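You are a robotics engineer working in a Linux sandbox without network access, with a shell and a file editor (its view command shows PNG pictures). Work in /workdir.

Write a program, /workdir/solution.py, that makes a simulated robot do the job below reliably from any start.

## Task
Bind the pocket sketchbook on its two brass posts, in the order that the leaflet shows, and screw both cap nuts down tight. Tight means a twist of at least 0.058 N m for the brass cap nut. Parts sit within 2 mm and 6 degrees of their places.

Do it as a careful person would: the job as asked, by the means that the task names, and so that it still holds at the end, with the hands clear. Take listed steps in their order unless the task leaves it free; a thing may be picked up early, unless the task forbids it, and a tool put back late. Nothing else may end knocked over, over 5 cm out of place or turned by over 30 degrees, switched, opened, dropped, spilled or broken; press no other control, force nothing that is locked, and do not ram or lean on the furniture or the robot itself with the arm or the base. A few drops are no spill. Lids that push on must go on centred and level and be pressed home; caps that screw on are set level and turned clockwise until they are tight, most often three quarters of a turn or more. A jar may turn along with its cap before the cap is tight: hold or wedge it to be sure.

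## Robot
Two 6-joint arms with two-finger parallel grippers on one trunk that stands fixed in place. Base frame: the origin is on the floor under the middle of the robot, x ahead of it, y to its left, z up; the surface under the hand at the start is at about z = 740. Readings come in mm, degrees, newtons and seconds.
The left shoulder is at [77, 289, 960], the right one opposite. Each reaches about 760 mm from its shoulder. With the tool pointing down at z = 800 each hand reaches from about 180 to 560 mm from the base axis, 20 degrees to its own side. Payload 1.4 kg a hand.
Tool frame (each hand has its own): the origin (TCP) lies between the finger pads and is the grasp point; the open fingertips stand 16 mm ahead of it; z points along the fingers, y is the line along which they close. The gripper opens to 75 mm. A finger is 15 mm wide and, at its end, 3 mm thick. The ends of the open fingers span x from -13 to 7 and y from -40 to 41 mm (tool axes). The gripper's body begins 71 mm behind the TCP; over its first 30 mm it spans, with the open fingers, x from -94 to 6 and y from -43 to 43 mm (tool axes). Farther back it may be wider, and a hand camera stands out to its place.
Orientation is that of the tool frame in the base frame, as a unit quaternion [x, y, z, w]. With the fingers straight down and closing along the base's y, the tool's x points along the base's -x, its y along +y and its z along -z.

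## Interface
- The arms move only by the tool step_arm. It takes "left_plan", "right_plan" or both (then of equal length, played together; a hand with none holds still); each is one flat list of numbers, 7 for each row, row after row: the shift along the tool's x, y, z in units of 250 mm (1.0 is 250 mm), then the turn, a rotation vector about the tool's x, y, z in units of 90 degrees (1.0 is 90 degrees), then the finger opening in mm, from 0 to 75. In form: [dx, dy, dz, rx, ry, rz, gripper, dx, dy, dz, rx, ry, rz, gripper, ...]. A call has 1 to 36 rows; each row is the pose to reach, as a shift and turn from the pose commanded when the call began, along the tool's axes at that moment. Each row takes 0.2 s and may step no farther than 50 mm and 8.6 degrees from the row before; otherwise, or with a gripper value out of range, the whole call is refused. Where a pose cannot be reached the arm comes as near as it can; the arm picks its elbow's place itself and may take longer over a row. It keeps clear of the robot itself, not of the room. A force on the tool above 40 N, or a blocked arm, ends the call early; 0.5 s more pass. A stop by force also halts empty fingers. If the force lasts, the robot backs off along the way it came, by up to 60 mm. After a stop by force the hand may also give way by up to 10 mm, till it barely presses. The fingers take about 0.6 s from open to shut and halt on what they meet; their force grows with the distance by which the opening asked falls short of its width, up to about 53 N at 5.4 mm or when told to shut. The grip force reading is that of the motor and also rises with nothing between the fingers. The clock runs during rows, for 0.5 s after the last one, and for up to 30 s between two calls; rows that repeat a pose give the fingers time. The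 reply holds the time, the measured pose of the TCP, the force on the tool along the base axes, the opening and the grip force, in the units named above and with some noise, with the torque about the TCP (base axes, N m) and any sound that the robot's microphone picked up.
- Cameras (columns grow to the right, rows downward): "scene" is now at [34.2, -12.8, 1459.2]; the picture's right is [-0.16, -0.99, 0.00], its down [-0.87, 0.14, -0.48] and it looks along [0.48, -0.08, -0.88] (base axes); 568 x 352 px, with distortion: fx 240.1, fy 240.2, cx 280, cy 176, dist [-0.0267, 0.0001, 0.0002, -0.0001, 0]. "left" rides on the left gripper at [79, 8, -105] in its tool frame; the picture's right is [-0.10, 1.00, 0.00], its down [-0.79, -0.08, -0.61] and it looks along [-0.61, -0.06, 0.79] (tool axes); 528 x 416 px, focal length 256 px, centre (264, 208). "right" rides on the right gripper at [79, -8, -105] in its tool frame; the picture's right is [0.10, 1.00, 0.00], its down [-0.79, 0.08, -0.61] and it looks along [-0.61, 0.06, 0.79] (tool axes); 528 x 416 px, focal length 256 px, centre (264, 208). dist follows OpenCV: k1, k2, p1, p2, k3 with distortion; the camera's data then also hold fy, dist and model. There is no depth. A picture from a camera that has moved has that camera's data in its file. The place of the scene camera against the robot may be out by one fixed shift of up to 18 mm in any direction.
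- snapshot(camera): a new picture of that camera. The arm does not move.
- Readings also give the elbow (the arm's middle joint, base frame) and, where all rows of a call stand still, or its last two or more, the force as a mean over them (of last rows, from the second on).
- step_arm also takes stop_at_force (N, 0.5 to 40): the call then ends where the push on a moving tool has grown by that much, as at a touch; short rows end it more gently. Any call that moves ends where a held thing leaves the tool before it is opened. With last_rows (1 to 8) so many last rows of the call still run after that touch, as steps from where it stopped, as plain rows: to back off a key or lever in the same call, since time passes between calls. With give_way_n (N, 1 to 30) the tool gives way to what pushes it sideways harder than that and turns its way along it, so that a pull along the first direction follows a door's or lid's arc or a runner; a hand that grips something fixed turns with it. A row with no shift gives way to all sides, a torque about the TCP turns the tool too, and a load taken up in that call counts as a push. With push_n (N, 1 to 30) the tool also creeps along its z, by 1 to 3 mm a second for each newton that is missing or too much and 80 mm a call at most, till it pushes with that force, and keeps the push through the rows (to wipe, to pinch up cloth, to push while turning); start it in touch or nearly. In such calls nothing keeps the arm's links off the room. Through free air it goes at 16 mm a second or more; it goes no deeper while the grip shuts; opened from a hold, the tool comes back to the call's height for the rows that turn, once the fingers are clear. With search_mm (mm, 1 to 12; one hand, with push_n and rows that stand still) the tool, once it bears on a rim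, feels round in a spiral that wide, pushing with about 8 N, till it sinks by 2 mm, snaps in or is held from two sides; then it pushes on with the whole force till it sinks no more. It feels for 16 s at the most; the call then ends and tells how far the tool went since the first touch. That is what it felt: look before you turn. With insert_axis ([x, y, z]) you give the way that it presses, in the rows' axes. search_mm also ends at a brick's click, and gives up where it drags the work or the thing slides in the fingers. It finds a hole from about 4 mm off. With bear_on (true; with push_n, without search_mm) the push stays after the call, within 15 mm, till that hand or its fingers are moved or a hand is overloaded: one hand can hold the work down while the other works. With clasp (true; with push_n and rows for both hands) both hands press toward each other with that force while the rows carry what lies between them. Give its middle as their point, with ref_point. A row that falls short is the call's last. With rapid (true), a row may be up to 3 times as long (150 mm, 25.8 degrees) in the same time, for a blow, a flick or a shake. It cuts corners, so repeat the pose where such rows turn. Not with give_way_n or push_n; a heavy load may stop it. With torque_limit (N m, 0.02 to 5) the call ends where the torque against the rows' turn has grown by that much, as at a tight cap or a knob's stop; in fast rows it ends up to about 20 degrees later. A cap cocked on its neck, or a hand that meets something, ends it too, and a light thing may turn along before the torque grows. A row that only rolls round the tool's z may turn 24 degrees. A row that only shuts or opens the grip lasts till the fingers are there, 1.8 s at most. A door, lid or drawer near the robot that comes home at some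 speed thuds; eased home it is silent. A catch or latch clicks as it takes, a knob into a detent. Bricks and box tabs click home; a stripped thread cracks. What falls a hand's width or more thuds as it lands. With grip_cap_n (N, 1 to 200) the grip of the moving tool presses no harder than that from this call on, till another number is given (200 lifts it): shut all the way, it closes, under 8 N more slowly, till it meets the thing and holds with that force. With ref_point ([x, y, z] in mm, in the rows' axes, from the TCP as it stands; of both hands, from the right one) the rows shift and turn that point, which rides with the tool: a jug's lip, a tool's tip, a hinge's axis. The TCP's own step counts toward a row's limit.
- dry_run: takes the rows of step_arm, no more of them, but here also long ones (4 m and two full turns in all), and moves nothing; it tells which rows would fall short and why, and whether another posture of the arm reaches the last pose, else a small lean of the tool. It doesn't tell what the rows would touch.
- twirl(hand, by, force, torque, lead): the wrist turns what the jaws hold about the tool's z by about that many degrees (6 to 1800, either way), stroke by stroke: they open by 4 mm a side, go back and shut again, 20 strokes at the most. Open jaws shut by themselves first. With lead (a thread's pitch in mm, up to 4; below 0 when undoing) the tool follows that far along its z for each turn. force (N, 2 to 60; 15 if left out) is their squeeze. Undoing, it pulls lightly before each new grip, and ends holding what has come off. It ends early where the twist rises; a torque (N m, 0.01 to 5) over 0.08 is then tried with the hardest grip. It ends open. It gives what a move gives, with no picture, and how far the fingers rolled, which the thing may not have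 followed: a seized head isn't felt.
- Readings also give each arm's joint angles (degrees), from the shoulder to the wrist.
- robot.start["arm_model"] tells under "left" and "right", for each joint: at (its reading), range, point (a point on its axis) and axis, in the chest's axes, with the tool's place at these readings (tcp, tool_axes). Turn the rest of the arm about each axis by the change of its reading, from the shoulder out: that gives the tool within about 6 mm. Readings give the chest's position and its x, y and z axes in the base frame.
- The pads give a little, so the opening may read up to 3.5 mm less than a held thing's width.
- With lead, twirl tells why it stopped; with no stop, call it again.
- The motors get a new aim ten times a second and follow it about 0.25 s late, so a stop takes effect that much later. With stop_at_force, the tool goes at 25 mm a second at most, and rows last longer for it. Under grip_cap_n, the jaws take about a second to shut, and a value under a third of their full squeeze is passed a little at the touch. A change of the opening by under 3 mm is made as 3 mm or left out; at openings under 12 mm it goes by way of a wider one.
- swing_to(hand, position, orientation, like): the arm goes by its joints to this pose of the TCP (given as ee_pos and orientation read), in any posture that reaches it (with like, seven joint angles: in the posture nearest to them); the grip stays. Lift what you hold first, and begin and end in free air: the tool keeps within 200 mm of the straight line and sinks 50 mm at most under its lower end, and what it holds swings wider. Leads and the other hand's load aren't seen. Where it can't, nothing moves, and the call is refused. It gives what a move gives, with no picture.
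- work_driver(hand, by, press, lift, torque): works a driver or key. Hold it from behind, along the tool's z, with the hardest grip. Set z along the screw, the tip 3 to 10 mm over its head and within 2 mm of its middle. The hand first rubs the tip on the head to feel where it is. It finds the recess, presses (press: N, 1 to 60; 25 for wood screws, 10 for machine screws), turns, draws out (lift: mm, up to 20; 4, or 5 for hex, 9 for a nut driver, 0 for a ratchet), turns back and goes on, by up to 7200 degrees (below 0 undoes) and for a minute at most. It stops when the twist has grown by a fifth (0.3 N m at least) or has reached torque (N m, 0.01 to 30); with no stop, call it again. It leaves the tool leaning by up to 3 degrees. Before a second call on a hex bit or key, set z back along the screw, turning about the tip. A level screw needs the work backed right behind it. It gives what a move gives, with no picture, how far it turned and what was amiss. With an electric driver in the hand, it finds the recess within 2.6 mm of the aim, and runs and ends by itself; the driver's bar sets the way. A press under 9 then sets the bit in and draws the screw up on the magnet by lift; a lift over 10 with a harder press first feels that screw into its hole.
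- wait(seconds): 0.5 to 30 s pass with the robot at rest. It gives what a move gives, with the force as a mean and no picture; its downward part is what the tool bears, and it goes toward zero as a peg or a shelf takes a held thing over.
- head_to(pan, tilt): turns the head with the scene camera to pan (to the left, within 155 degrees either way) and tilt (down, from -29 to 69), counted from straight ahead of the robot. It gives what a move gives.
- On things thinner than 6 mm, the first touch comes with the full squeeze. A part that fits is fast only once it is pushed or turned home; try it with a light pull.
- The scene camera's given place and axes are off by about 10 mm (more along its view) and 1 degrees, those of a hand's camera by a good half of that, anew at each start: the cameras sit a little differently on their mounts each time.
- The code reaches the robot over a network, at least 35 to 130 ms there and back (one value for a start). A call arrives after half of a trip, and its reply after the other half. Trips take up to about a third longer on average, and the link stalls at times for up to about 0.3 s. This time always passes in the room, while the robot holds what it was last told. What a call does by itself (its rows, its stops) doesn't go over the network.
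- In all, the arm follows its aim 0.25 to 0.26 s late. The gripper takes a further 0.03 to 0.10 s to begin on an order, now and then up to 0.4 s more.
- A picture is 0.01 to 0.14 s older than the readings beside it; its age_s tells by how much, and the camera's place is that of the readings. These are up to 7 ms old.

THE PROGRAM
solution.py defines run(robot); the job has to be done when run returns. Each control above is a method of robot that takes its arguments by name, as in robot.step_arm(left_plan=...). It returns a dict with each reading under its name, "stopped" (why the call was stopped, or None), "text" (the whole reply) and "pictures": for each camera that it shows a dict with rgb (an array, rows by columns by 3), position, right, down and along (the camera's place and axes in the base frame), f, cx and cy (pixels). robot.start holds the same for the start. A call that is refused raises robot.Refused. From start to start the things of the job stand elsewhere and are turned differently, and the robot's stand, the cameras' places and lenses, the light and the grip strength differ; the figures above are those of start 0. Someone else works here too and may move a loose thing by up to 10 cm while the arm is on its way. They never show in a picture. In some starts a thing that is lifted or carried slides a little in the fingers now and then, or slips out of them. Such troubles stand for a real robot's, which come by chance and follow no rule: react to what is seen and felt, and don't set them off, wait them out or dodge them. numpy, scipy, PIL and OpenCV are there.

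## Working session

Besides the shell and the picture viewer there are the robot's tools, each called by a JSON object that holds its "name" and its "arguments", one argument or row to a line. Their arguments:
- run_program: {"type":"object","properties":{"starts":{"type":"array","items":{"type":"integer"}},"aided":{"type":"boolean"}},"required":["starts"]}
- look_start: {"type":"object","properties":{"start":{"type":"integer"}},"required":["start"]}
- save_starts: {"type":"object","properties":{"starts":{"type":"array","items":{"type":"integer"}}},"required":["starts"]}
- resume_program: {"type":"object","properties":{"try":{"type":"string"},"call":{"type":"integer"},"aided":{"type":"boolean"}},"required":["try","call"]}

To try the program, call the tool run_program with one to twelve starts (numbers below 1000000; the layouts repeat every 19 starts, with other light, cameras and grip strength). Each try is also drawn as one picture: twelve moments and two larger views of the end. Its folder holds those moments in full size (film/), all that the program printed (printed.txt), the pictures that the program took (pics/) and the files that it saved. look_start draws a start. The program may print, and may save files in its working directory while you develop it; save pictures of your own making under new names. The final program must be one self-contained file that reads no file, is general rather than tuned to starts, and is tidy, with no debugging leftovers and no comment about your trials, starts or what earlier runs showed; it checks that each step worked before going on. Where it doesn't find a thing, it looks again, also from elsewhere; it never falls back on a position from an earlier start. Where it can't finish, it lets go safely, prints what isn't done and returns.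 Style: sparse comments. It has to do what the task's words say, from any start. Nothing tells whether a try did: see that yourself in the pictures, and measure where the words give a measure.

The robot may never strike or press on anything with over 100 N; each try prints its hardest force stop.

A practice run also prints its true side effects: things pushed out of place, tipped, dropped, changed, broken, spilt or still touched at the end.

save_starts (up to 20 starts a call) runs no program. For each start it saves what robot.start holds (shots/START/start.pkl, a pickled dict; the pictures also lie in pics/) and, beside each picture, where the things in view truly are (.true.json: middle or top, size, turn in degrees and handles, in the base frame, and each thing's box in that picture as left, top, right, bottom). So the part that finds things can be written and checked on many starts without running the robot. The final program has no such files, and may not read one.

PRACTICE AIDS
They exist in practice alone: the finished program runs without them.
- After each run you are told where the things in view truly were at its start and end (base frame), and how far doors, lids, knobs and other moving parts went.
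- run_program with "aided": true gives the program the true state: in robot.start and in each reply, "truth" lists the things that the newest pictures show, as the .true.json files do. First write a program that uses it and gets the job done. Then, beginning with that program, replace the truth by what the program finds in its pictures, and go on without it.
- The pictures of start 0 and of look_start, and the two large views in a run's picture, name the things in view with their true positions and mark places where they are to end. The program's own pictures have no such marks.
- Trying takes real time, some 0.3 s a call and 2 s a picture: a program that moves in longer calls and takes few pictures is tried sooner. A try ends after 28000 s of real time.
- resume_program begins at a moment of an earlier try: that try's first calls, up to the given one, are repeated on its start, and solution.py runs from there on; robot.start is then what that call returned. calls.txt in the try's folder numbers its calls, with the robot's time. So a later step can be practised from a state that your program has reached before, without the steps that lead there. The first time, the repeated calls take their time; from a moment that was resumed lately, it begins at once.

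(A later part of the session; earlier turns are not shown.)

{"name": "run_program", "arguments": {
  "starts": [95,96,98,100,101,103,105,106,108,110,111,113]
}}

```text
start 95: the program ran to its end; ended at 1447 s after 704 calls; force stops 0; side effects: none; picture: runs/046_start95/film.png
truly, at the start (base frame, mm): sketchbook back middle [506.0, -27.0, 762.0], turned 121.0 degrees; black page block middle [481.0, -415.0, 759.0], turned 0.0 degrees; orange divider middle [495.0, 270.0, 756.0], turned 2.0 degrees; kraft page block middle [487.0, 354.0, 759.0], turned 2.0 degrees; pink divider middle [486.0, -330.0, 756.0], turned 0.0 degrees; white page block middle [484.0, -245.0, 759.0], turned 180.0 degrees; painted cover middle [494.0, 185.0, 757.0], turned 2.0 degrees; brass cap nut middle [300.0, 167.0, 748.0], turned -88.0 degrees; brass cap nut middle [372.0, -216.0, 752.0], turned -91.0 degrees; pages board middle [452.0, -330.0, 747.0], turned -90.0 degrees; cover board middle [461.0, 269.0, 747.0], turned -88.0 degrees
truly, at the end (base frame, mm): sketchbook back middle [346.0, -50.0, 762.0], turned -99.0 degrees; black page block middle [346.0, -49.0, 748.0], turned -99.0 degrees; orange divider middle [345.0, -55.0, 753.0], turned -99.0 degrees; kraft page block middle [346.0, -50.0, 759.0], turned -99.0 degrees; pink divider middle [345.0, -54.0, 764.0], turned -99.0 degrees; white page block middle [347.0, -49.0, 770.0], turned -99.0 degrees; painted cover middle [346.0, -50.0, 776.0], turned -99.0 degrees; brass cap nut middle [374.0, 15.0, 784.0], turned 152.0 degrees; brass cap nut middle [340.0, 20.0, 784.0], turned -48.0 degrees; pages board middle [452.0, -330.0, 747.0], turned -90.0 degrees; cover board middle [461.0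, 268.0, 747.0], turned -88.0 degrees
A nut is down on the cover and tight at 0.35 N m.
A nut is down on the cover and tight at 0.30 N m.
The sketchbook is bound.

start 96: the program ran to its end; ended at 1383 s after 679 calls; force stops 0; side effects: none; picture: runs/046_start96/film.png
truly, at the start (base frame, mm): sketchbook back middle [520.0, -113.0, 762.0], turned 154.0 degrees; black page block middle [481.0, -465.0, 759.0], turned 0.0 degrees; orange divider middle [498.0, 201.0, 756.0], turned 5.0 degrees; kraft page block middle [485.0, 285.0, 759.0], turned 5.0 degrees; pink divider middle [486.0, -380.0, 756.0], turned 0.0 degrees; white page block middle [484.0, -295.0, 759.0], turned 180.0 degrees; painted cover middle [502.0, 116.0, 757.0], turned 5.0 degrees; brass cap nut middle [296.0, 160.0, 746.0], turned -167.0 degrees; brass cap nut middle [403.0, -242.0, 746.0], turned -95.0 degrees; cover board middle [464.0, 198.0, 747.0], turned -85.0 degrees; pages board middle [452.0, -380.0, 747.0], turned -90.0 degrees; binding leaflet middle [749.0, -48.0, 873.0], turned -89.0 degrees
truly, at the end (base frame, mm): sketchbook back middle [343.0, -68.0, 762.0], turned -99.0 degrees; black page block middle [343.0, -66.0, 748.0], turned -99.0 degrees; orange divider middle [342.0, -71.0, 753.0], turned -99.0 degrees; kraft page block middle [343.0, -66.0, 759.0], turned -99.0 degrees; pink divider middle [343.0, -72.0, 764.0], turned -99.0 degrees; white page block middle [343.0, -66.0, 770.0], turned -99.0 degrees; painted cover middle [343.0, -67.0, 776.0], turned -99.0 degrees; brass cap nut middle [371.0, -2.0, 784.0], turned 77.0 degrees; brass cap nut middle [338.0, 3.0, 784.0], turned -106.0 degrees; pages board middle [452.0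, -380.0, 747.0], turned -90.0 degrees; cover board middle [464.0, 198.0, 747.0], turned -85.0 degrees
A nut is down on the cover and tight at 0.32 N m.
A nut is down on the cover and tight at 0.29 N m.
The sketchbook is bound.

start 98: the program ran to its end; ended at 1376 s after 654 calls; force stops 0; side effects: none; picture: runs/046_start98/film.png
truly, at the start (base frame, mm): sketchbook back middle [354.0, 16.0, 762.0], turned -97.0 degrees; black page block middle [381.0, -415.0, 759.0], turned 0.0 degrees; orange divider middle [410.0, 274.0, 756.0], turned -3.0 degrees; kraft page block middle [409.0, 359.0, 759.0], turned -3.0 degrees; pink divider middle [386.0, -330.0, 756.0], turned 0.0 degrees; white page block middle [384.0, -245.0, 759.0], turned 180.0 degrees; painted cover middle [401.0, 189.0, 757.0], turned -3.0 degrees; brass cap nut middle [225.0, 163.0, 752.0], turned 101.0 degrees; brass cap nut middle [245.0, -250.0, 752.0], turned -121.0 degrees; pages board middle [352.0, -330.0, 747.0], turned -90.0 degrees; cover board middle [376.0, 275.0, 747.0], turned -93.0 degrees; binding leaflet middle [681.0, 42.0, 873.0], turned -86.0 degrees
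truly, at the end (base frame, mm): sketchbook back middle [342.0, -57.0, 762.0], turned -101.0 degrees; black page block middle [342.0, -55.0, 748.0], turned -101.0 degrees; orange divider middle [341.0, -61.0, 753.0], turned -101.0 degrees; kraft page block middle [342.0, -55.0, 759.0], turned -101.0 degrees; pink divider middle [341.0, -61.0, 764.0], turned -101.0 degrees; white page block middle [342.0, -55.0, 770.0], turned -101.0 degrees; painted cover middle [342.0, -56.0, 776.0], turned -101.0 degrees; brass cap nut middle [371.0, 8.0, 784.0], turned 37.0 degrees; brass cap nut middle [338.0, 14.0, 784.0], turned -137.0 degrees; pages board middle [352.0, -330.0, 747.0], turned -90.0 degrees; cover board middle [376.0, 276.0, 747.0], turned -93.0 degrees
A nut is down on the cover and tight at 0.36 N m.
A nut is down on the cover and tight at 0.28 N m.
The sketchbook is bound.

start 100: the program ran to its end; ended at 1435 s after 708 calls; force stops 0; side effects: none; picture: runs/046_start100/film.png
truly, at the start (base frame, mm): sketchbook back middle [430.0, 43.0, 762.0], turned 55.0 degrees; black page block middle [381.0, -365.0, 759.0], turned 0.0 degrees; orange divider middle [398.0, 320.0, 756.0], turned 2.0 degrees; kraft page block middle [389.0, 404.0, 759.0], turned 2.0 degrees; pink divider middle [386.0, -280.0, 756.0], turned 0.0 degrees; white page block middle [384.0, -195.0, 759.0], turned 180.0 degrees; painted cover middle [397.0, 234.0, 757.0], turned 2.0 degrees; brass cap nut middle [292.0, 366.0, 752.0], turned 4.0 degrees; brass cap nut middle [271.0, -242.0, 752.0], turned 124.0 degrees; pages board middle [352.0, -280.0, 747.0], turned -90.0 degrees; cover board middle [364.0, 318.0, 747.0], turned -88.0 degrees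; binding leaflet middle [674.0, 63.0, 873.0], turned -84.0 degrees
truly, at the end (base frame, mm): sketchbook back middle [332.0, -52.0, 762.0], turned -111.0 degrees; black page block middle [332.0, -51.0, 748.0], turned -110.0 degrees; orange divider middle [330.0, -56.0, 753.0], turned -111.0 degrees; kraft page block middle [332.0, -50.0, 759.0], turned -111.0 degrees; pink divider middle [330.0, -56.0, 764.0], turned -111.0 degrees; white page block middle [332.0, -51.0, 770.0], turned -111.0 degrees; painted cover middle [332.0, -52.0, 776.0], turned -111.0 degrees; brass cap nut middle [372.0, 6.0, 784.0], turned -136.0 degrees; brass cap nut middle [340.0, 18.0, 784.0], turned 114.0 degrees; cover board middle [364.0, 318.0, 747.0], turned -88.0 degrees; pages board middle [352.0, -280.0, 747.0], turned -90.0 degrees
Taking a new look, as the white page block does not go on.
A nut is down on the cover and tight at 0.35 N m.
A nut is down on the cover and tight at 0.34 N m.
The sketchbook is bound.

start 101: the program ran to its end; ended at 1520 s after 752 calls; force stops 0; side effects: none; picture: runs/046_start101/film.png
truly, at the start (base frame, mm): sketchbook back middle [530.0, 15.0, 762.0], turned -122.0 degrees; black page block middle [531.0, -365.0, 759.0], turned 0.0 degrees; orange divider middle [511.0, 292.0, 756.0], turned 0.0 degrees; kraft page block middle [506.0, 377.0, 759.0], turned 0.0 degrees; pink divider middle [536.0, -280.0, 756.0], turned 0.0 degrees; white page block middle [534.0, -195.0, 759.0], turned -180.0 degrees; painted cover middle [506.0, 207.0, 757.0], turned 0.0 degrees; brass cap nut middle [397.0, 342.0, 752.0], turned 98.0 degrees; brass cap nut middle [414.0, -149.0, 749.0], turned 148.0 degrees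; cover board middle [477.0, 292.0, 747.0], turned -90.0 degrees; pages board middle [502.0, -280.0, 747.0], turned -90.0 degrees
truly, at the end (base frame, mm): sketchbook back middle [375.0, 40.0, 762.0], turned 89.0 degrees; black page block middle [376.0, 38.0, 748.0], turned 89.0 degrees; orange divider middle [376.0, 44.0, 753.0], turned 89.0 degrees; kraft page block middle [375.0, 38.0, 759.0], turned 89.0 degrees; pink divider middle [376.0, 44.0, 764.0], turned 89.0 degrees; white page block middle [376.0, 38.0, 770.0], turned 89.0 degrees; painted cover middle [376.0, 40.0, 776.0], turned 89.0 degrees; brass cap nut middle [357.0, -29.0, 784.0], turned -144.0 degrees; brass cap nut middle [391.0, -30.0, 783.0], turned -179.0 degrees; cover board middle [477.0, 292.0, 747.0], turned -90.0 degrees; pages board middle [502.0, -280.0, 747.0], turned -90.0 degrees
A nut is down on the cover and tight at 0.32 N m.
A nut is down on the cover and tight at 0.34 N m.
The sketchbook is bound.

start 103: the program ran to its end; ended at 1443 s after 688 calls; force stops 0; side effects: none; picture: runs/046_start103/film.png
truly, at the start (base frame, mm): sketchbook back middle [524.0, 37.0, 762.0], turned 24.0 degrees; black page block middle [531.0, -365.0, 759.0], turned 0.0 degrees; orange divider middle [521.0, 306.0, 756.0], turned -2.0 degrees; kraft page block middle [519.0, 391.0, 759.0], turned -2.0 degrees; pink divider middle [536.0, -280.0, 756.0], turned 0.0 degrees; white page block middle [534.0, -195.0, 759.0], turned 180.0 degrees; painted cover middle [514.0, 221.0, 757.0], turned -2.0 degrees; brass cap nut middle [408.0, 250.0, 752.0], turned -15.0 degrees; brass cap nut middle [534.0, -474.0, 746.0], turned 126.0 degrees; cover board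 middle [487.0, 307.0, 747.0], turned -92.0 degrees; pages board middle [502.0, -280.0, 747.0], turned -90.0 degrees
truly, at the end (base frame, mm): sketchbook back middle [382.0, -5.0, 762.0], turned -92.0 degrees; black page block middle [382.0, -4.0, 748.0], turned -92.0 degrees; orange divider middle [381.0, -9.0, 753.0], turned -92.0 degrees; kraft page block middle [382.0, -4.0, 759.0], turned -92.0 degrees; pink divider middle [381.0, -10.0, 764.0], turned -92.0 degrees; white page block middle [382.0, -4.0, 770.0], turned -92.0 degrees; painted cover middle [382.0, -5.0, 776.0], turned -93.0 degrees; brass cap nut middle [402.0, 63.0, 784.0], turned -114.0 degrees; brass cap nut middle [368.0, 65.0, 784.0], turned -34.0 degrees; pages board middle [502.0, -280.0, 747.0], turned -90.0 degrees; cover board middle [487.0, 307.0, 747.0], turned -92.0 degrees
A nut is down on the cover and tight at 0.36 N m.
A nut is down on the cover and tight at 0.39 N m.
The sketchbook is bound.

start 105: the program ran to its end; ended at 1493 s after 745 calls; force stops 0; side effects: none; picture: runs/046_start105/film.png
truly, at the start (base frame, mm): sketchbook back middle [366.0, 22.0, 762.0], turned -31.0 degrees; black page block middle [381.0, -365.0, 759.0], turned 0.0 degrees; orange divider middle [417.0, 282.0, 756.0], turned -2.0 degrees; kraft page block middle [415.0, 367.0, 759.0], turned -2.0 degrees; pink divider middle [386.0, -280.0, 756.0], turned 0.0 degrees; white page block middle [384.0, -195.0, 759.0], turned -180.0 degrees; painted cover middle [409.0, 197.0, 757.0], turned -2.0 degrees; brass cap nut middle [225.0, 266.0, 749.0], turned 144.0 degrees; brass cap nut middle [256.0, -357.0, 752.0], turned -33.0 degrees; cover board middle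 [383.0, 284.0, 747.0], turned -92.0 degrees; pages board middle [352.0, -280.0, 747.0], turned -90.0 degrees; binding leaflet middle [682.0, 26.0, 873.0], turned -98.0 degrees
truly, at the end (base frame, mm): sketchbook back middle [314.0, 37.0, 762.0], turned 106.0 degrees; black page block middle [314.0, 36.0, 748.0], turned 106.0 degrees; orange divider middle [313.0, 42.0, 753.0], turned 106.0 degrees; kraft page block middle [314.0, 37.0, 759.0], turned 106.0 degrees; pink divider middle [313.0, 42.0, 764.0], turned 106.0 degrees; white page block middle [314.0, 35.0, 770.0], turned 107.0 degrees; painted cover middle [314.0, 37.0, 776.0], turned 107.0 degrees; brass cap nut middle [317.0, -34.0, 784.0], turned -18.0 degrees; brass cap nut middle [349.0, -24.0, 784.0], turned -111.0 degrees; pages board middle [352.0, -280.0, 747.0], turned -90.0 degrees; cover board middle [383.0, 284.0, 747.0], turned -92.0 degrees
Taking a new look, as the left arm was stopped: stopped in row 8 (left hand): the held thing left the tool; the commanded pose is now the measured one.
Taking a new look, as the left arm was stopped: stopped in row 7 (left hand): the held thing left the tool; the commanded pose is now the measured one.
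A nut is down on the cover and tight at 0.32 N m.
A nut is down on the cover and tight at 0.31 N m.
The sketchbook is bound.

start 106: the program ran to its end; ended at 1759 s after 856 calls; force stops 0; side effects: none; picture: runs/046_start106/film.png
truly, at the start (base frame, mm): sketchbook back middle [430.0, 48.0, 762.0], turned 151.0 degrees; black page block middle [481.0, -365.0, 759.0], turned 0.0 degrees; orange divider middle [483.0, 287.0, 756.0], turned 0.0 degrees; kraft page block middle [476.0, 372.0, 759.0], turned 0.0 degrees; pink divider middle [486.0, -280.0, 756.0], turned 0.0 degrees; white page block middle [484.0, -195.0, 759.0], turned 180.0 degrees; painted cover middle [479.0, 202.0, 757.0], turned 0.0 degrees; brass cap nut middle [326.0, 333.0, 752.0], turned -39.0 degrees; brass cap nut middle [499.0, -448.0, 746.0], turned -39.0 degrees; pages board middle [452.0, -280.0, 747.0], turned -90.0 degrees; cover board middle [449.0, 287.0, 747.0], turned -90.0 degrees
truly, at the end (base frame, mm): sketchbook back middle [332.0, 61.0, 762.0], turned 96.0 degrees; black page block middle [333.0, 60.0, 748.0], turned 96.0 degrees; orange divider middle [332.0, 66.0, 753.0], turned 96.0 degrees; kraft page block middle [333.0, 61.0, 759.0], turned 96.0 degrees; pink divider middle [332.0, 66.0, 764.0], turned 96.0 degrees; white page block middle [332.0, 60.0, 770.0], turned 96.0 degrees; painted cover middle [332.0, 61.0, 776.0], turned 96.0 degrees; brass cap nut middle [322.0, -9.0, 784.0], turned 82.0 degrees; brass cap nut middle [356.0, -5.0, 784.0], turned 153.0 degrees; cover board middle [449.0, 287.0, 747.0], turned -90.0 degrees; pages board middle [452.0, -280.0, 747.0], turned -90.0 degrees
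Taking a new look, as the pink divider does not go on.
A nut is down on the cover and tight at 0.36 N m.
A nut is down on the cover and tight at 0.30 N m.
The sketchbook is bound.

start 108: the program ran to its end; ended at 1335 s after 648 calls; force stops 0; side effects: none; picture: runs/046_start108/film.png
truly, at the start (base frame, mm): sketchbook back middle [455.0, -66.0, 762.0], turned 16.0 degrees; black page block middle [531.0, -365.0, 759.0], turned 0.0 degrees; orange divider middle [532.0, 301.0, 756.0], turned 12.0 degrees; kraft page block middle [509.0, 383.0, 759.0], turned 12.0 degrees; pink divider middle [536.0, -280.0, 756.0], turned 0.0 degrees; white page block middle [534.0, -195.0, 759.0], turned 180.0 degrees; painted cover middle [545.0, 217.0, 757.0], turned 12.0 degrees; brass cap nut middle [406.0, 164.0, 752.0], turned -98.0 degrees; brass cap nut middle [571.0, -438.0, 746.0], turned -101.0 degrees; cover board middle [499.0, 294.0, 747.0], turned -78.0 degrees; pages board middle [502.0, -280.0, 747.0], turned -90.0 degrees
truly, at the end (base frame, mm): sketchbook back middle [367.0, -48.0, 762.0], turned -92.0 degrees; black page block middle [367.0, -47.0, 748.0], turned -92.0 degrees; orange divider middle [367.0, -52.0, 753.0], turned -92.0 degrees; kraft page block middle [367.0, -47.0, 759.0], turned -92.0 degrees; pink divider middle [367.0, -52.0, 764.0], turned -92.0 degrees; white page block middle [367.0, -47.0, 770.0], turned -92.0 degrees; painted cover middle [368.0, -47.0, 776.0], turned -92.0 degrees; brass cap nut middle [387.0, 21.0, 784.0], turned -147.0 degrees; brass cap nut middle [353.0, 22.0, 784.0], turned -88.0 degrees; pages board middle [502.0, -280.0, 747.0], turned -90.0 degrees; cover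 board middle [499.0, 295.0, 747.0], turned -78.0 degrees
A nut is down on the cover and tight at 0.34 N m.
A nut is down on the cover and tight at 0.37 N m.
The sketchbook is bound.

start 110: the program ran to its end; ended at 1401 s after 726 calls; force stops 0; side effects: none; picture: runs/046_start110/film.png
truly, at the start (base frame, mm): sketchbook back middle [503.0, -104.0, 762.0], turned 46.0 degrees; black page block middle [531.0, -465.0, 759.0], turned 0.0 degrees; orange divider middle [536.0, 187.0, 756.0], turned -9.0 degrees; kraft page block middle [544.0, 272.0, 759.0], turned -9.0 degrees; pink divider middle [536.0, -380.0, 756.0], turned 0.0 degrees; white page block middle [534.0, -295.0, 759.0], turned 180.0 degrees; painted cover middle [518.0, 104.0, 757.0], turned -9.0 degrees; brass cap nut middle [552.0, -232.0, 746.0], turned -48.0 degrees; pages board middle [502.0, -380.0, 747.0], turned -90.0 degrees; cover board middle [502.0, 192.0, 747.0], turned -99.0 degrees
truly, at the end (base frame, mm): sketchbook back middle [368.0, -28.0, 762.0], turned -85.0 degrees; black page block middle [368.0, -27.0, 748.0], turned -85.0 degrees; orange divider middle [368.0, -32.0, 753.0], turned -85.0 degrees; kraft page block middle [368.0, -27.0, 759.0], turned -85.0 degrees; pink divider middle [368.0, -32.0, 764.0], turned -85.0 degrees; white page block middle [368.0, -27.0, 770.0], turned -85.0 degrees; painted cover middle [368.0, -28.0, 776.0], turned -85.0 degrees; brass cap nut middle [380.0, 42.0, 784.0], turned -34.0 degrees; brass cap nut middle [346.0, 39.0, 783.0], turned -158.0 degrees; pages board middle [502.0, -380.0, 747.0], turned -90.0 degrees; cover board middle [502.0, 192.0, 747.0], turned -99.0 degrees
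A nut is down on the cover and tight at 0.35 N m.
A nut is down on the cover and tight at 0.31 N m.
The sketchbook is bound.

start 111: the program ran to its end; ended at 1366 s after 685 calls; force stops 0; side effects: none; picture: runs/046_start111/film.png
truly, at the start (base frame, mm): sketchbook back middle [548.0, -117.0, 762.0], turned 131.0 degrees; black page block middle [531.0, -465.0, 759.0], turned 0.0 degrees; orange divider middle [550.0, 185.0, 756.0], turned 2.0 degrees; kraft page block middle [543.0, 270.0, 759.0], turned 2.0 degrees; pink divider middle [536.0, -380.0, 756.0], turned 0.0 degrees; white page block middle [534.0, -295.0, 759.0], turned -180.0 degrees; painted cover middle [549.0, 100.0, 757.0], turned 2.0 degrees; brass cap nut middle [393.0, 141.0, 752.0], turned -39.0 degrees; brass cap nut middle [529.0, -222.0, 746.0], turned 89.0 degrees; cover board middle [516.0, 184.0, 747.0], turned -88.0 degrees; pages board middle [502.0, -380.0, 747.0], turned -90.0 degrees
truly, at the end (base frame, mm): sketchbook back middle [388.0, -31.0, 762.0], turned -89.0 degrees; black page block middle [388.0, -29.0, 748.0], turned -89.0 degrees; orange divider middle [389.0, -34.0, 753.0], turned -89.0 degrees; kraft page block middle [388.0, -29.0, 759.0], turned -89.0 degrees; pink divider middle [388.0, -34.0, 764.0], turned -89.0 degrees; white page block middle [388.0, -29.0, 770.0], turned -89.0 degrees; painted cover middle [388.0, -30.0, 776.0], turned -89.0 degrees; brass cap nut middle [404.0, 38.0, 784.0], turned -142.0 degrees; brass cap nut middle [370.0, 38.0, 784.0], turned 98.0 degrees; pages board middle [502.0, -380.0, 747.0], turned -90.0 degrees; cover board middle [516.0, 184.0, 747.0], turned -88.0 degrees
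A nut is down on the cover and tight at 0.30 N m.
A nut is down on the cover and tight at 0.25 N m.
The sketchbook is bound.

start 113: the program ran to its end; ended at 1482 s after 712 calls; force stops 0; side effects: none; picture: runs/046_start113/film.png
truly, at the start (base frame, mm): sketchbook back middle [356.0, -98.0, 762.0], turned 161.0 degrees; black page block middle [431.0, -465.0, 759.0], turned 0.0 degrees; orange divider middle [421.0, 189.0, 756.0], turned -5.0 degrees; kraft page block middle [423.0, 274.0, 759.0], turned -5.0 degrees; pink divider middle [436.0, -380.0, 756.0], turned 0.0 degrees; white page block middle [434.0, -295.0, 759.0], turned 180.0 degrees; painted cover middle [410.0, 104.0, 757.0], turned -5.0 degrees; brass cap nut middle [301.0, 266.0, 752.0], turned 27.0 degrees; brass cap nut middle [314.0, -440.0, 752.0], turned -133.0 degrees; pages board middle [402.0, -380.0, 747.0], turned -90.0 degrees; cover board middle [387.0, 192.0, 747.0], turned -95.0 degrees; binding leaflet middle [691.0, -67.0, 873.0], turned -91.0 degrees
truly, at the end (base frame, mm): sketchbook back middle [329.0, -78.0, 762.0], turned -101.0 degrees; black page block middle [329.0, -76.0, 748.0], turned -101.0 degrees; orange divider middle [328.0, -82.0, 753.0], turned -101.0 degrees; kraft page block middle [330.0, -77.0, 759.0], turned -101.0 degrees; pink divider middle [328.0, -82.0, 764.0], turned -101.0 degrees; white page block middle [329.0, -76.0, 770.0], turned -101.0 degrees; painted cover middle [329.0, -78.0, 776.0], turned -101.0 degrees; brass cap nut middle [359.0, -14.0, 784.0], turned -33.0 degrees; brass cap nut middle [326.0, -7.0, 783.0], turned -140.0 degrees; pages board middle [402.0, -380.0, 747.0], turned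 -90.0 degrees; cover board middle [387.0, 192.0, 747.0], turned -95.0 degrees
A nut is down on the cover and tight at 0.31 N m.
A nut is down on the cover and tight at 0.36 N m.
The sketchbook is bound.
```

```bash
cd /workdir; grep -c "slide" runs/046_*/log.txt | tr '\n' ' '; echo; for s in 103 108; do grep ' nuts ' runs/046_start$s/log.txt | cut -d' ' -f1,4-; done; for s in 100 106; do n=$(grep -n "does not go on" runs/046_start$s/log.txt | head -1 | cut -d: -f1); echo == $s; sed -n "$((n-62)),$((n))p" runs/046_start$s/log.txt | grep -vE "  level|CKPT" | sed 's/  */ /g' | cut -c1-150 | tail -48; done
```

```text
runs/046_start100/log.txt:0 runs/046_start101/log.txt:0 runs/046_start103/log.txt:0 runs/046_start105/log.txt:0 runs/046_start106/log.txt:0 runs/046_start108/log.txt:0 runs/046_start110/log.txt:0 runs/046_start111/log.txt:0 runs/046_start113/log.txt:0 runs/046_start95/log.txt:0 runs/046_start96/log.txt:0 runs/046_start98/log.txt:0 
p9 1.16@415,248 0.15@434,306 0.06@579,263 0.03@532,-439 0.01@503,-40 0.01@549,438
p19 2.37@413,251 0.46@525,-511 0.12@592,269 0.09@337,-270 0.07@329,234 0.07@583,182
p9 1.08@404,159 0.22@577,-464 0.11@458,317 0.06@414,-115 0.05@328,333 0.01@607,302
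p19 2.10@405,162 0.43@569,-451 0.09@419,410 0.09@426,-424 0.07@344,-289 0.07@414,-420
== 100
p49 c141 sway pink divider -13.0 [-0.02 -0.26 1.76] [-1.1, -0.3, 0.5]
p49 c141 release 5.16 -13.84 [ 0.48 -0.26 1.21] [-1.5, -1.5, -0.3]
p50 c146 see pink divider 1.0 1.06 [-0.47 0.65 1.94 0.14 0.07 0.3 ]
p50 c146 book 0.94 1.0 0.84 1 [-0.06 0.09 1.73 -0.49 -0.04 -0.03]
p50 c146 posts? 0.94 [1.45 1.45]
p50 c146 seat pink divider 0 1.73 [-0.48 -0.13 -0. ]
p50 c146 next white page block [0. 0. 0. 0. 0. 0.] 0.0 0 False
p50 c146 relocate white page block 0.4 right 70.0 [ 9.42 -0. 179.75] to [313.75 -88.46 748. ] 120.0
p51 c148 see white page block 1.0 0.77 [-0.15 -2.69 0.43 -0.33 -0.48 -0.29]
p52 c150 see white page block 0.98 0.79 [ 0.14 -0.43 -0.52 -0.18 -0.22 0.04]
p52 c150 down [ 1.81 -0.92 -0.28 0.27 -0.01 -0. ] [-0.6, 0.5, 1.1]
p52 c150 width 53.2 28.7
p53 c155 held 0.99 [ 0.01 1.46 0.39 0.51 0.33 -0.22]
p55 c164 see white page block 0.99 0.8 [ 1.21 -1.13 2.19 0.32 -0.03 0.41]
p55 c164 book 0.47 0.59 0.03 5 [ 0.01 0.01 -22.97 0.22 0.34 0.03]
p55 c164 posts? 0.47 [0.3 0.27]
p55 c164 next white page block [0. 0. 0. 0. 0. 0.] 0.0 3 False
p56 c168 see white page block 0.99 0.97 [-1.81 -0.2 0.56 0.6 -1.24 -0.26]
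p56 c168 book 0.82 0.99 0.24 5 [ -0.1 0.04 -25.28 0.36 -1.2 -0.01]
p56 c168 posts? 0.82 [0.17 0.19]
p57 c170 see white page block 0.98 1.0 [ 2.33 0.27 0.56 0.26 -0.3 0.32]
p57 c170 book 0.44 0.51 0.21 5 [ 2.62 -4.98 -8.79 0.02 -0.45 0.02]
p57 c170 posts? 0.44 [0.22 0.22]
p57 c170 down [-0.02 1.93 -1.7 -0.29 0. 0.03] [-1.7, -0.9, 3.0]
p57 c170 width 53.2 28.6
p58 c175 held 0.99 [ 0.63 -0.13 -0.34 -0.09 -0.02 0.14]
p59 c178 book 0.94 0.99 0.86 1 [ 1.54 -2.56 0.67 -0.39 -0.25 -0.35]
p60 c180 book 0.87 0.99 0.68 1 [-0.14 0.74 0.9 -0.51 -0.17 -0.04]
p61 c182 track 0.96 55 [ 0.06 -0.01 0.11 -0.31] E [0.39 0.69 4.94 0.41 0.24 0.06] [2.7, 5.2, -0.3]
p62 c184 track 0.87 52 [-0.03 -0.14 0.01 0.01] E [-0.95 0.67 4.64 0.03 0.35 -0.17] [-0.7, -1.2, -0.3]
p63 c186 track 0.98 55 [-0.7 1.35 0.07 0.19] E [ 0.92 0.08 4.61 -0.1 0.25 -0.39] [-5.3, -5.4, 0.8]
p64 c188 track 0.94 50 [-0.23 -0.18 -0.24 0.1 ] E [ 1.11 -0.22 -0.41 0.08 -0.07 -0.45] [-1.4, -0.3, 3.3]
p65 c191 book 0.89 1.0 0.7 1 [ 1.34 -1.54 -0.07 -0.28 -0.11 0.88]
p66 c193 track 0.87 53 [ 0.18 0.36 -0.12 -0.27] E [-0.28 -0.23 5.07 0.18 -0.06 0.41] [-0.5, -0.6, 0.1]
p67 c195 track 0.86 49 [-0.45 0.55 -0.14 -0.09] E [ 0.36 -0.28 -1.01 0.24 0.07 -0.25] [-1.6, -1.9, 1.2]
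p68 c198 book 0.91 0.99 0.78 1 [ 0.89 -0.96 -0.23 -0.25 -0.14 1.32]
p69 c200 track 0.94 54 [ 0.14 0.24 0.04 -0.2 ] E [-0.44 -0.74 4.27 0.04 0.23 0.21] [-0.1, -0.7, -0.1]
p70 c202 track 0.96 55 [-0.2 0.06 0.03 0.05] E [ 0.12 0.96 4.36 0.09 -0.06 -0.36] [-0.5, 0.4, -0.2]
p71 c204 track 1.0 52 [-0.3 0.63 -0.04 0.12] E [ 1.39 -0.02 -0.39 0.18 -0.07 -0.42] [-0.5, -0.1, 2.3]
p72 c207 book 0.85 1.0 0.6 1 [ 1.2 -0.86 0.04 -0.17 -0.16 0.82]
p73 c209 track 0.93 56 [-0.47 0.36 0.13 -0.1 ] E [ 1.85 -1.45 4.67 0.22 0.05 -0.05] [-0.5, -1.0, -0.6]
p74 c211 track 0.88 50 [ 0.24 -0.04 -0.03 -0.14] E [-0.63 0.52 3.11 0.05 0.17 0.11] [0.9, 0.4, 0.0]
p75 c213 track 0.82 45 [ 0.05 -0.12 -0.19 -0.12] E [-0.64 0.36 -1.11 0.07 0.14 0.18] [-1.3, -0.4, 2.8]
p76 c216 book 0.89 0.99 0.72 1 [ 0.63 -0.12 -0.14 -0.19 -0.09 0.79]
p77 c218 track 0.94 53 [-0.04 -0.01 -0.14 -0.15] E [-0.36 0.95 5.05 0.05 0.24 0. ] [-0.1, -0.3, 0.9]
p78 c220 track 0.96 56 [-0.2 0.38 0.18 -0.07] E [ 0.75 0.35 5.63 0.22 0.02 -0.05] [0.8, -0.4, 0.8]
p79 c222 track 0.98 50 [-0.17 -0.08 -0.26 0.1 ] E [ 1.34 0.03 -0.48 0.26 0.02 -0.25] [-0.7, 0.0, 2.5]
p79 c222 TROUBLE the white page block does not go on
== 106
p56 c151 posts? 0.94 [1.68 1.82]
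p56 c151 seat kraft page block 0 -0.43 [-0.88 0.3 0. ]
p56 c151 next pink divider [0. 0. 0. 0. 0. 0.] 0.0 3 False
p57 c154 see pink divider 0.99 1.06 [ 0.23 2.56 -0.03 0. 0.42 0.32]
p58 c156 see pink divider 0.98 0.85 [-0.06 -0.52 0.46 0.07 0.36 -0. ]
p58 c156 down [-2.21 0.44 -1.44 -0.06 -0.12 -0.22] [-1.2, -0.4, 1.3]
p58 c156 width 53.1 28.8
p59 c161 held 0.99 [ 2.31 0.78 0.52 -0.76 0.53 -1.04]
p60 c164 book 0.93 0.97 0.87 3 [ 7.86 -19.61 -0.06 -0.54 -0.02 8.12]
p61 c166 held 0.84 [-2.09 -0.01 -0.16 0.23 -0.46 -0.07]
p61 c166 book 0.89 0.94 0.81 1 [ 0.62 -2.53 0.57 -0.58 -0.36 -0.43]
p62 c168 track 0.97 60 [-0.31 0.38 0.09 0.01] E [ 0.26 -2.04 3.65 -0.19 0.3 0.03] [-1.3, -1.9, -0.8]
p63 c170 held 0.85 [ 0.01 -0.02 -0. 0.06 -0.03 0. ]
p63 c170 track 1.0 64 [-0.1 0.13 0.08 -0.04] E [ 0.8 -0.11 5.34 0.21 -0.15 0.16] [-0.4, -0.2, -0.1]
p64 c172 held 0.84 [-0.02 0.01 0.05 -0.08 0.04 0.03]
p64 c172 track 0.97 58 [-0.33 0.16 -0.07 0.03] E [ 1.68 0.29 -0.76 0. -0.13 -0.09] [0.2, 0.5, 3.7]
p65 c175 held 0.84 [ 0.07 -0. -0.01 -0.04 0.06 -0.01]
p65 c175 book 0.89 0.96 0.78 1 [ 0.94 -0.86 0.57 -0.3 -0.13 -0.19]
p66 c177 track 0.98 61 [-0.11 0.44 0.07 -0. ] E [-0.54 -0.4 4.71 0.01 0.12 0.37] [-1.5, -0.8, 0.3]
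p67 c179 held 0.85 [ 0.07 -0.01 -0.06 0.05 0.03 0. ]
p67 c179 track 1.0 65 [-0.37 -0.05 -0.08 -0.01] E [ 1.19 -1.21 4.52 -0.07 -0.04 -0.07] [-1.1, -0.5, 0.7]
p68 c181 held 0.83 [-0. -0.02 0. 0.03 0.02 0.02]
p68 c181 track 1.0 65 [0.18 0.28 0.04 0.07] E [ 1.05 0.1 4.77 0.26 -0.02 -0.02] [-2.0, -2.2, 0.8]
p69 c183 track 1.0 59 [-0.66 0.22 -0.13 -0.01] E [ 1.69 0.35 -0.63 0.15 -0.11 -0.1 ] [0.5, 1.0, 3.0]
p70 c186 held 0.82 [ 0.04 -0.01 0.02 -0.06 -0.04 0.03]
p70 c186 book 0.91 0.98 0.81 1 [ 0.73 -1.17 0.09 -0.61 -0.09 0.91]
p71 c188 held 0.83 [-0.07 -0.02 0. 0.15 0.11 0.02]
p71 c188 track 0.98 65 [0.23 0.28 0.39 0.06] E [ 0.64 -0.45 5.15 0.14 -0.12 0.25] [-3.8, -0.8, 0.4]
p72 c190 held 0.84 [-0.01 0.01 0. -0.11 -0.03 0. ]
p72 c190 track 0.98 61 [-0.04 0.34 0.15 -0.05] E [-0.9 -0.29 4.52 -0.21 0.05 0.39] [-1.6, -0.9, 0.5]
p73 c192 held 0.84 [ 0. 0. 0.04 -0.05 0.06 -0.01]
p73 c192 track 0.97 58 [-0.35 -0.16 -0.18 -0. ] E [ 0.63 0.49 -0.64 -0.02 -0.02 -0.24] [-0.1, 1.2, 3.2]
p74 c195 held 0.84 [ 0.11 0.02 -0.05 -0.06 -0.06 0.02]
p74 c195 book 0.88 0.95 0.76 1 [ 0.52 -0.6 0.53 -0.11 -0.25 -0.63]
p75 c197 held 0.83 [-0.18 -0.04 0.12 0.12 0.11 0.01]
p75 c197 track 1.0 63 [-0.01 0.61 0.22 -0.02] E [ 0.47 -0.14 5.49 0.28 0. -0.02] [-0.9, -0.7, 0.3]
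p76 c199 held 0.82 [ 0.04 0.01 -0.02 -0.07 0. -0.01]
p76 c199 track 0.96 56 [-0.29 -0.07 -0.06 0.03] E [ 0.95 0.35 -0.93 0.19 0.1 -0.07] [-0.2, 1.2, 3.2]
p77 c202 held 0.82 [ 0.11 -0.01 -0.03 -0.03 -0.08 0.01]
p77 c202 book 0.92 0.99 0.81 1 [ 0.88 -0.55 -0.28 -0.45 -0.24 -0.3 ]
p78 c204 held 0.84 [-0.09 -0. 0.02 0.01 0.03 0.01]
p78 c204 track 1.0 62 [-0.6 0.99 0.35 -0.09] E [ 0.47 -1.07 3.55 -0.04 -0.05 0.08] [-0.7, -0.7, 1.0]
p79 c206 track 0.98 57 [ 0.35 -0.13 0.46 -0.02] E [-1.62 -0.22 3.24 -0.04 0.17 0.23] [-2.6, -3.5, 0.1]
p80 c208 held 0.85 [-0. 0.02 -0. -0.07 0.07 -0.01]
p80 c208 track 1.0 62 [-0.16 -0.01 0.02 -0.08] E [ 0.35 -0.37 4.17 -0.03 0.02 0.09] [-4.3, -4.1, 0.3]
p81 c210 held 0.83 [ 0.03 -0.02 0. 0.09 -0.01 0.03]
p81 c210 track 1.0 58 [-0.11 -0.16 0.01 -0.04] E [ 1.08 0.25 -0.7 0.2 -0.12 0.1 ] [-0.2, 0.8, 2.1]
p81 c210 TROUBLE the pink divider does not go on
```

```bash
cd /workdir && cat dev/t_touch.py && python3 dev/t_touch.py 039 040 046 2>&1 | tail -50
```

```text
import sys,re,glob
for f in sorted(sum((glob.glob(f'/workdir/runs/{r}_*/log.txt') for r in sys.argv[1:]),[])):
    row=[]
    for l in open(f):
        l=l.strip()
        if 'triangulated' in l: row=[f.split('/')[3][4:], 'tri', l.split('triangulated')[1].strip()]; n=0
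        elif ' inspect ' in l: row+=['z',re.search(r'inspect \[.*?([\d.]+) *\] \[(.*?)\]',l)[1],'up',re.search(r'inspect \[.*?\] \[(.*?)\]',l)[1].split()[2],'floor',l.split()[-1]]
        elif 'in tool' in l and 'post' not in l: n+=1
        elif ' touch ' in l: row+=['n',n,'touch',l.split('touch')[1]]
        elif ' width ' in l and row: print(*row,'w',l.split()[-1]); row=[]
start78 tri [332.38 231.94 757.03] z 753.03 up 1. floor 746.0 n 3 touch  0.33 10.48 [0.0, 0.2, 3.0] w 14.8
start78 tri [ 353.04 -374.53  752.29] z 752. up 1. floor 746.0 n 3 touch  1.42 12.27 [-0.3, 0.2, 3.7] w 14.8
start80 tri [308.47 158.99 750.5 ] z 751.5 up 1. floor 746.0 n 3 touch  1.08 11.02 [2.0, -0.8, 4.1] w 15.0
start80 tri [ 314.56 -367.02  748.56] z 749.56 up 1. floor 746.0 n 3 touch  0.69 12.62 [0.4, 0.8, 4.5] w 14.8
start82 tri [ 400.29 -169.61  746.36] z 747.36 up 0.87 floor 740.0 n 4 touch  0.82 13.71 [-1.3, 0.6, 4.6] w 15.0
start82 tri [ 385.33 -212.05  748.46] z 749.46 up 1. floor 746.0 n 3 touch  0.53 11.62 [-1.8, 0.9, 3.4] w 14.6
start82 tri [396.32 345.92 755.6 ] z 752. up 1. floor 746.0 n 3 touch  0.09 10.58 [-1.7, -0.1, 1.8] w 14.6
start83 tri [310.68 207.37 752.02] z 752. up 1. floor 746.0 n 3 touch  0.58 11.1 [-0.3, 0.1, 3.9] w 14.8
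start83 tri [ 334.06 -331.69  747.39] z 748.39 up 1. floor 746.0 n 4 touch  2.62 14.3 [-0.7, 1.2, 5.7] w 14.8
start84 tri [405.83 245.72 755.68] z 752. up 1. floor 746.0 n 3 touch  -0.17 10.82 [0.1, 1.0, 2.5] w 14.7
start84 tri [ 534.16 -479.46  745.66] z 746. up 1. floor 740.0 n 3 touch  -0.43 8.31 [1.1, -0.2, 0.5] w 15.0
start86 tri [223.74 266.91 743.3 ] z 744.3 up 0.87 floor 740.0 n 4 touch  3.61 19.79 [0.6, 1.6, 11.8] w 14.6
start86 tri [338.54 123.54 743.13] z 744.13 up 1. floor 740.0 n 4 touch  1.77 12.73 [2.5, 1.0, 5.1] w 14.6
start86 tri [ 313.21 -369.49  743.38] z 744.38 up 1. floor 746.0 n 4 touch  5.25 17.94 [1.9, 0.8, 6.8] w 0.0
start86 tri [ 303.31 -370.03  747.09] z 748.09 up 1. floor 746.0 n 3 touch  1.6 14.37 [-0.5, 0.7, 5.4] w 14.9
start89 tri [405.65 164.7  749.51] z 750.51 up 1. floor 746.0 n 3 touch  0.79 11.73 [0.2, -1.1, 3.3] w 15.0
start89 tri [ 578.27 -472.96  751.86] z 747.86 up 1. floor 740.0 n 3 touch  -0.22 9.71 [-3.8, 1.0, 0.6] w 15.0
start92 tri [392.08 136.15 754.74] z 752. up 1. floor 746.0 n 3 touch  2.12 12.74 [2.4, -1.1, 4.4] w 14.8
start92 tri [ 531.87 -246.48  743.93] z 744.93 up 1. floor 740.0 n 3 touch  -0.53 10.87 [-3.4, -1.0, 2.0] w 14.7
start93 tri [321.02  82.   754.61] z 752. up 1. floor 746.0 n 3 touch  1.19 11.03 [2.3, -0.2, 2.8] w 14.8
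start93 tri [ 326.17 -306.56  752.79] z 752. up 1. floor 746.0 n 3 touch  1.6 10.34 [-1.0, -0.1, 2.1] w 14.8
start94 tri [301.19 267.28 750.39] z 751.39 up 1. floor 746.0 n 3 touch  0.8 11.62 [-0.3, 0.9, 4.1] w 15.0
start94 tri [ 358.19 -354.43  750.83] z 751.83 up 1. floor 746.0 n 3 touch  1.36 10.17 [0.5, 0.8, 2.9] w 14.6
start100 tri [ 265.72 -252.42  752.55] z 752. up 1. floor 746.0 n 3 touch  -0.77 10.08 [-0.1, 1.1, 4.1] w 14.8
start100 tri [290.88 366.71 753.75] z 752. up 1. floor 746.0 n 3 touch  0.21 10.67 [-1.9, -0.1, 3.2] w 14.8
start101 tri [396.2  346.09 754.84] z 752. up 1. floor 746.0 n 3 touch  0.8 10.77 [-0.3, 0.0, 2.6] w 14.6
start101 tri [ 409.62 -162.14  744.88] z 748.3 up 0.87 floor 740.0 n 3 touch  0.79 10.25 [-1.5, -0.6, 2.1] w 14.6
start101 tri [ 391.12 -209.82  747.83] z 752. up 1. floor 746.0 n 3 touch  0.4 9.3 [-0.2, 0.3, 1.7] w 15.0
start103 tri [406.74 245.7  754.78] z 752. up 1. floor 746.0 n 3 touch  -0.29 10.35 [-2.3, 0.5, 3.2] w 14.7
start103 tri [ 523.2  -515.89  746.81] z 746. up 1. floor 740.0 n 3 touch  -0.37 8.49 [0.5, 0.3, 1.0] w 15.0
start105 tri [223.59 266.97 744.05] z 748.3 up 0.87 floor 740.0 n 4 touch  3.62 16.06 [2.6, 1.5, 7.1] w 14.6
start105 tri [340.95 126.09 742.41] z 746. up 1. floor 740.0 n 3 touch  0.7 10.71 [0.0, -1.0, 3.0] w 14.6
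start105 tri [ 261.05 -346.9   746.25] z 752. up 1. floor 746.0 n 3 touch  -1.57 10.26 [-2.3, 1.3, 4.1] w 14.9
start106 tri [362.05 259.84 754.34] z 752. up 1. floor 746.0 n 3 touch  0.65 11.02 [-0.2, 0.8, 3.6] w 14.8
start106 tri [ 503.19 -471.31  742.89] z 746. up 1. floor 740.0 n 3 touch  1.06 9.67 [-0.6, 0.4, 0.5] w 14.7
start108 tri [405.75 166.04 751.36] z 752. up 1. floor 746.0 n 3 touch  -0.26 11.14 [-1.1, 0.8, 2.4] w 14.7
start108 tri [ 570.86 -476.66  749.75] z 746. up 1. floor 740.0 n 3 touch  1.05 11.49 [-3.7, 1.7, 2.4] w 14.7
start110 tri [426.93 306.95 748.92] z 752. up 1. floor 746.0 n 3 touch  -0.85 10.82 [-1.9, 0.9, 2.5] w 14.7
start110 tri [ 555.55 -234.86  744.31] z 746. up 1. floor 740.0 n 3 touch  -0.3 10.33 [-4.0, -0.1, 1.8] w 14.8
start111 tri [392.74 135.01 752.74] z 752. up 1. floor 746.0 n 3 touch  1.58 12.15 [1.8, -0.7, 3.7] w 14.8
start111 tri [ 524.98 -245.16  744.51] z 746. up 1. floor 740.0 n 3 touch  -1.5 9.65 [2.9, 0.7, 2.5] w 14.8
start113 tri [301.25 267.87 749.4 ] z 752. up 1. floor 746.0 n 3 touch  1.31 10.85 [0.6, 0.3, 4.0] w 14.9
start113 tri [ 322.51 -448.76  754.19] z 752. up 1. floor 746.0 n 3 touch  0.89 11.26 [-1.4, 1.8, 4.8] w 14.9
start95 tri [ 377.16 -226.3   750.18] z 751.18 up 1. floor 746.0 n 4 touch  1.7 10.29 [-1.5, -0.7, 0.8] w 14.8
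start95 tri [297.65 163.94 749.02] z 747.5 up 0. floor 740.0 n 3 touch  -1.09 9.9 [-0.6, 1.1, 3.9] w 14.8
start95 tri [377.86 158.52 752.02] z 752. up 1. floor 746.0 n 3 touch  0.24 10.57 [-0.7, 0.8, 2.0] w 14.8
start96 tri [ 398.98 -253.31  743.94] z 746. up 1. floor 740.0 n 4 touch  1.74 9.88 [-0.5, 1.7, 1.8] w 14.8
start96 tri [293.64 156.8  748.66] z 746. up 1. floor 740.0 n 3 touch  1.79 12.05 [1.8, 0.1, 5.9] w 14.8
start98 tri [ 247.91 -252.15  753.39] z 752. up 1. floor 746.0 n 3 touch  -0.15 10.43 [-1.5, 0.3, 8.3] w 14.9
start98 tri [225.5  164.05 751.37] z 752. up 1. floor 746.0 n 3 touch  1.82 11.34 [0.9, -0.1, 5.0] w 14.8
```

```bash
cd /workdir && cat > dev/t_thread.py <<'E'
import sys,re,glob,numpy as np
np.set_printoptions(precision=2,suppress=True,linewidth=200)
A=[]
for f in sorted(sum((glob.glob(f'/workdir/runs/{r}_*/log.txt') for r in sys.argv[1:]),[])):
    name=None; tr=[]; k=0
    def flush():
        global tr,k
        if len(tr)>1 and name: A.append((f.split('/')[3],name,k,tr[-2],tr[-1],len(tr)-1)); k+=1
        tr=[]
    for l in open(f):
        if ' track ' in l:
            m=re.findall(r'\[(.*?)\]',l); tr.append(np.r_[np.array(m[1].split(),float),np.array(m[0].split(),float)])
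        elif ' held ' in l or '  level' in l: pass
        else:
            flush()
            if ' see ' in l: name=l.split(' see ')[1].split()[0]; 
            if ' width ' in l: k=0
            if ' inspect ' in l: name='nut'
for name in ('black','orange','kraft','pink','white','painted','nut'):
    a=[x for x in A if x[1]==name]
    if not a: continue
    pre=np.array([x[3] for x in a]); post=np.array([x[4] for x in a]); ok=post[:,2]<-2.5; first=np.array([x[2]==0 for x in a])
    print(name,len(a),'ok %.2f first %.2f'%(ok.mean(),ok[first].mean()),'tracks %.1f'%np.mean([x[5] for x in a]),'attempts',np.bincount([x[2] for x in a]))
    print('   ok   pre',pre[ok][:,[0,1,5]].mean(0),pre[ok][:,[0,1,5]].std(0),'post',post[ok][:,[0,1,5]].mean(0),post[ok][:,[0,1,5]].std(0))
    if (~ok).any(): print('   fail pre',pre[~ok][:,[0,1,5]].mean(0),pre[~ok][:,[0,1,5]].std(0),'post',post[~ok][:,[0,1,5]].mean(0),post[~ok][:,[0,1,5]].std(0),'book',post[~ok][:,6:8].mean(0))
a=[x for x in A if x[1]!='nut']; pre=np.array([x[3] for x in a]); post=np.array([x[4] for x in a]); ok=post[:,2]<-2.5
for j,n in ((0,'x'),(1,'y'),(5,'yaw')):
    print(n,' '.join('%.1f:%d/%d'%(b+.15,ok[s].sum(),s.sum()) for b in np.arange(-1.2,1.2,.3) for s in [(pre[:,j]>=b)&(pre[:,j]<b+.3)]))
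for k in range(5): s=np.array([x[2]==k for x in a]); print(k,ok[s].sum(),s.sum())
E
python3 dev/t_thread.py 039 040 046
```

```text
black 37 ok 0.97 first 0.97 tracks 2.1 attempts [36  1]
   ok   pre [-0.05  0.11  0.04] [0.46 0.47 0.15] post [ 0.35 -0.36 -0.17] [0.38 0.34 0.13]
   fail pre [ 0.03 -0.37  0.31] [0. 0. 0.] post [ 0.81 -1.12 -0.14] [0. 0. 0.] book [-0.51  0.37]
orange 46 ok 0.78 first 0.83 tracks 2.3 attempts [36  6  2  1  1]
   ok   pre [ 0.16  0.07 -0.02] [0.5  0.35 0.13] post [-0.24 -0.17 -0.15] [0.36 0.39 0.15]
   fail pre [0.29 0.12 0.07] [0.36 0.48 0.15] post [-0.31 -0.66 -0.2 ] [0.81 0.8  0.1 ] book [0.21 0.03]
kraft 40 ok 0.90 first 0.89 tracks 2.5 attempts [36  4]
   ok   pre [-0.02  0.06 -0.03] [0.54 0.46 0.13] post [-0.23 -0.32 -0.16] [0.33 0.38 0.12]
   fail pre [-0.09  0.13 -0.03] [0.56 0.37 0.11] post [-0.28 -0.51 -0.26] [1.   0.61 0.14] book [0.24 0.23]
pink 74 ok 0.49 first 0.51 tracks 2.5 attempts [37 18  9  8  2]
   ok   pre [ 0.13 -0.05  0.04] [0.52 0.48 0.16] post [ 0.22 -0.4  -0.18] [0.5  0.39 0.23]
   fail pre [ 0.26 -0.03  0.05] [0.53 0.46 0.15] post [ 0.69 -0.31 -0.12] [0.76 0.5  0.2 ] book [-0.21  0.15]
white 49 ok 0.73 first 0.81 tracks 2.4 attempts [37  7  2  2  1]
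   ok   pre [-0.01 -0.08 -0.01] [0.57 0.42 0.15] post [ 0.08 -0.44 -0.2 ] [0.76 0.64 0.25]
   fail pre [ 0.14  0.13 -0.03] [0.56 0.44 0.24] post [ 0.4  -0.26 -0.22] [1.23 0.59 0.18] book [-0.04  0.26]
painted 44 ok 0.84 first 0.84 tracks 2.5 attempts [37  6  1]
   ok   pre [ 0.1   0.01 -0.04] [0.55 0.44 0.24] post [-0.9  -0.05 -0.32] [0.6  0.75 0.25]
   fail pre [ 0.09 -0.18  0.14] [0.38 0.59 0.22] post [-0.16 -0.84 -0.27] [1.01 0.48 0.17] book [0.09 0.28]
nut 81 ok 0.30 first 0.32 tracks 2.4 attempts [72  5  2  1  1]
   ok   pre [0.01 0.16 0.06] [0.51 0.48 0.08] post [ 0.64  0.08 -0.25] [0.64 0.56 0.36]
   fail pre [ 0.04 -0.1   0.02] [0.58 0.45 0.14] post [-0.25  0.08 -0.18] [0.6  0.47 0.27] book [0.02 0.05]
x -1.1:9/10 -0.7:15/20 -0.4:38/44 -0.1:41/54 0.2:34/51 0.5:39/52 0.8:31/41 1.1:10/18
y -1.1:4/6 -0.7:15/17 -0.4:32/46 -0.1:61/82 0.2:48/66 0.5:34/39 0.8:18/24 1.1:5/10
yaw -1.1:0/0 -0.7:1/1 -0.4:7/10 -0.1:98/127 0.2:104/140 0.5:7/11 0.8:0/1 1.1:0/0
0 177 219
1 28 42
2 3 14
3 7 11
4 2 4
```

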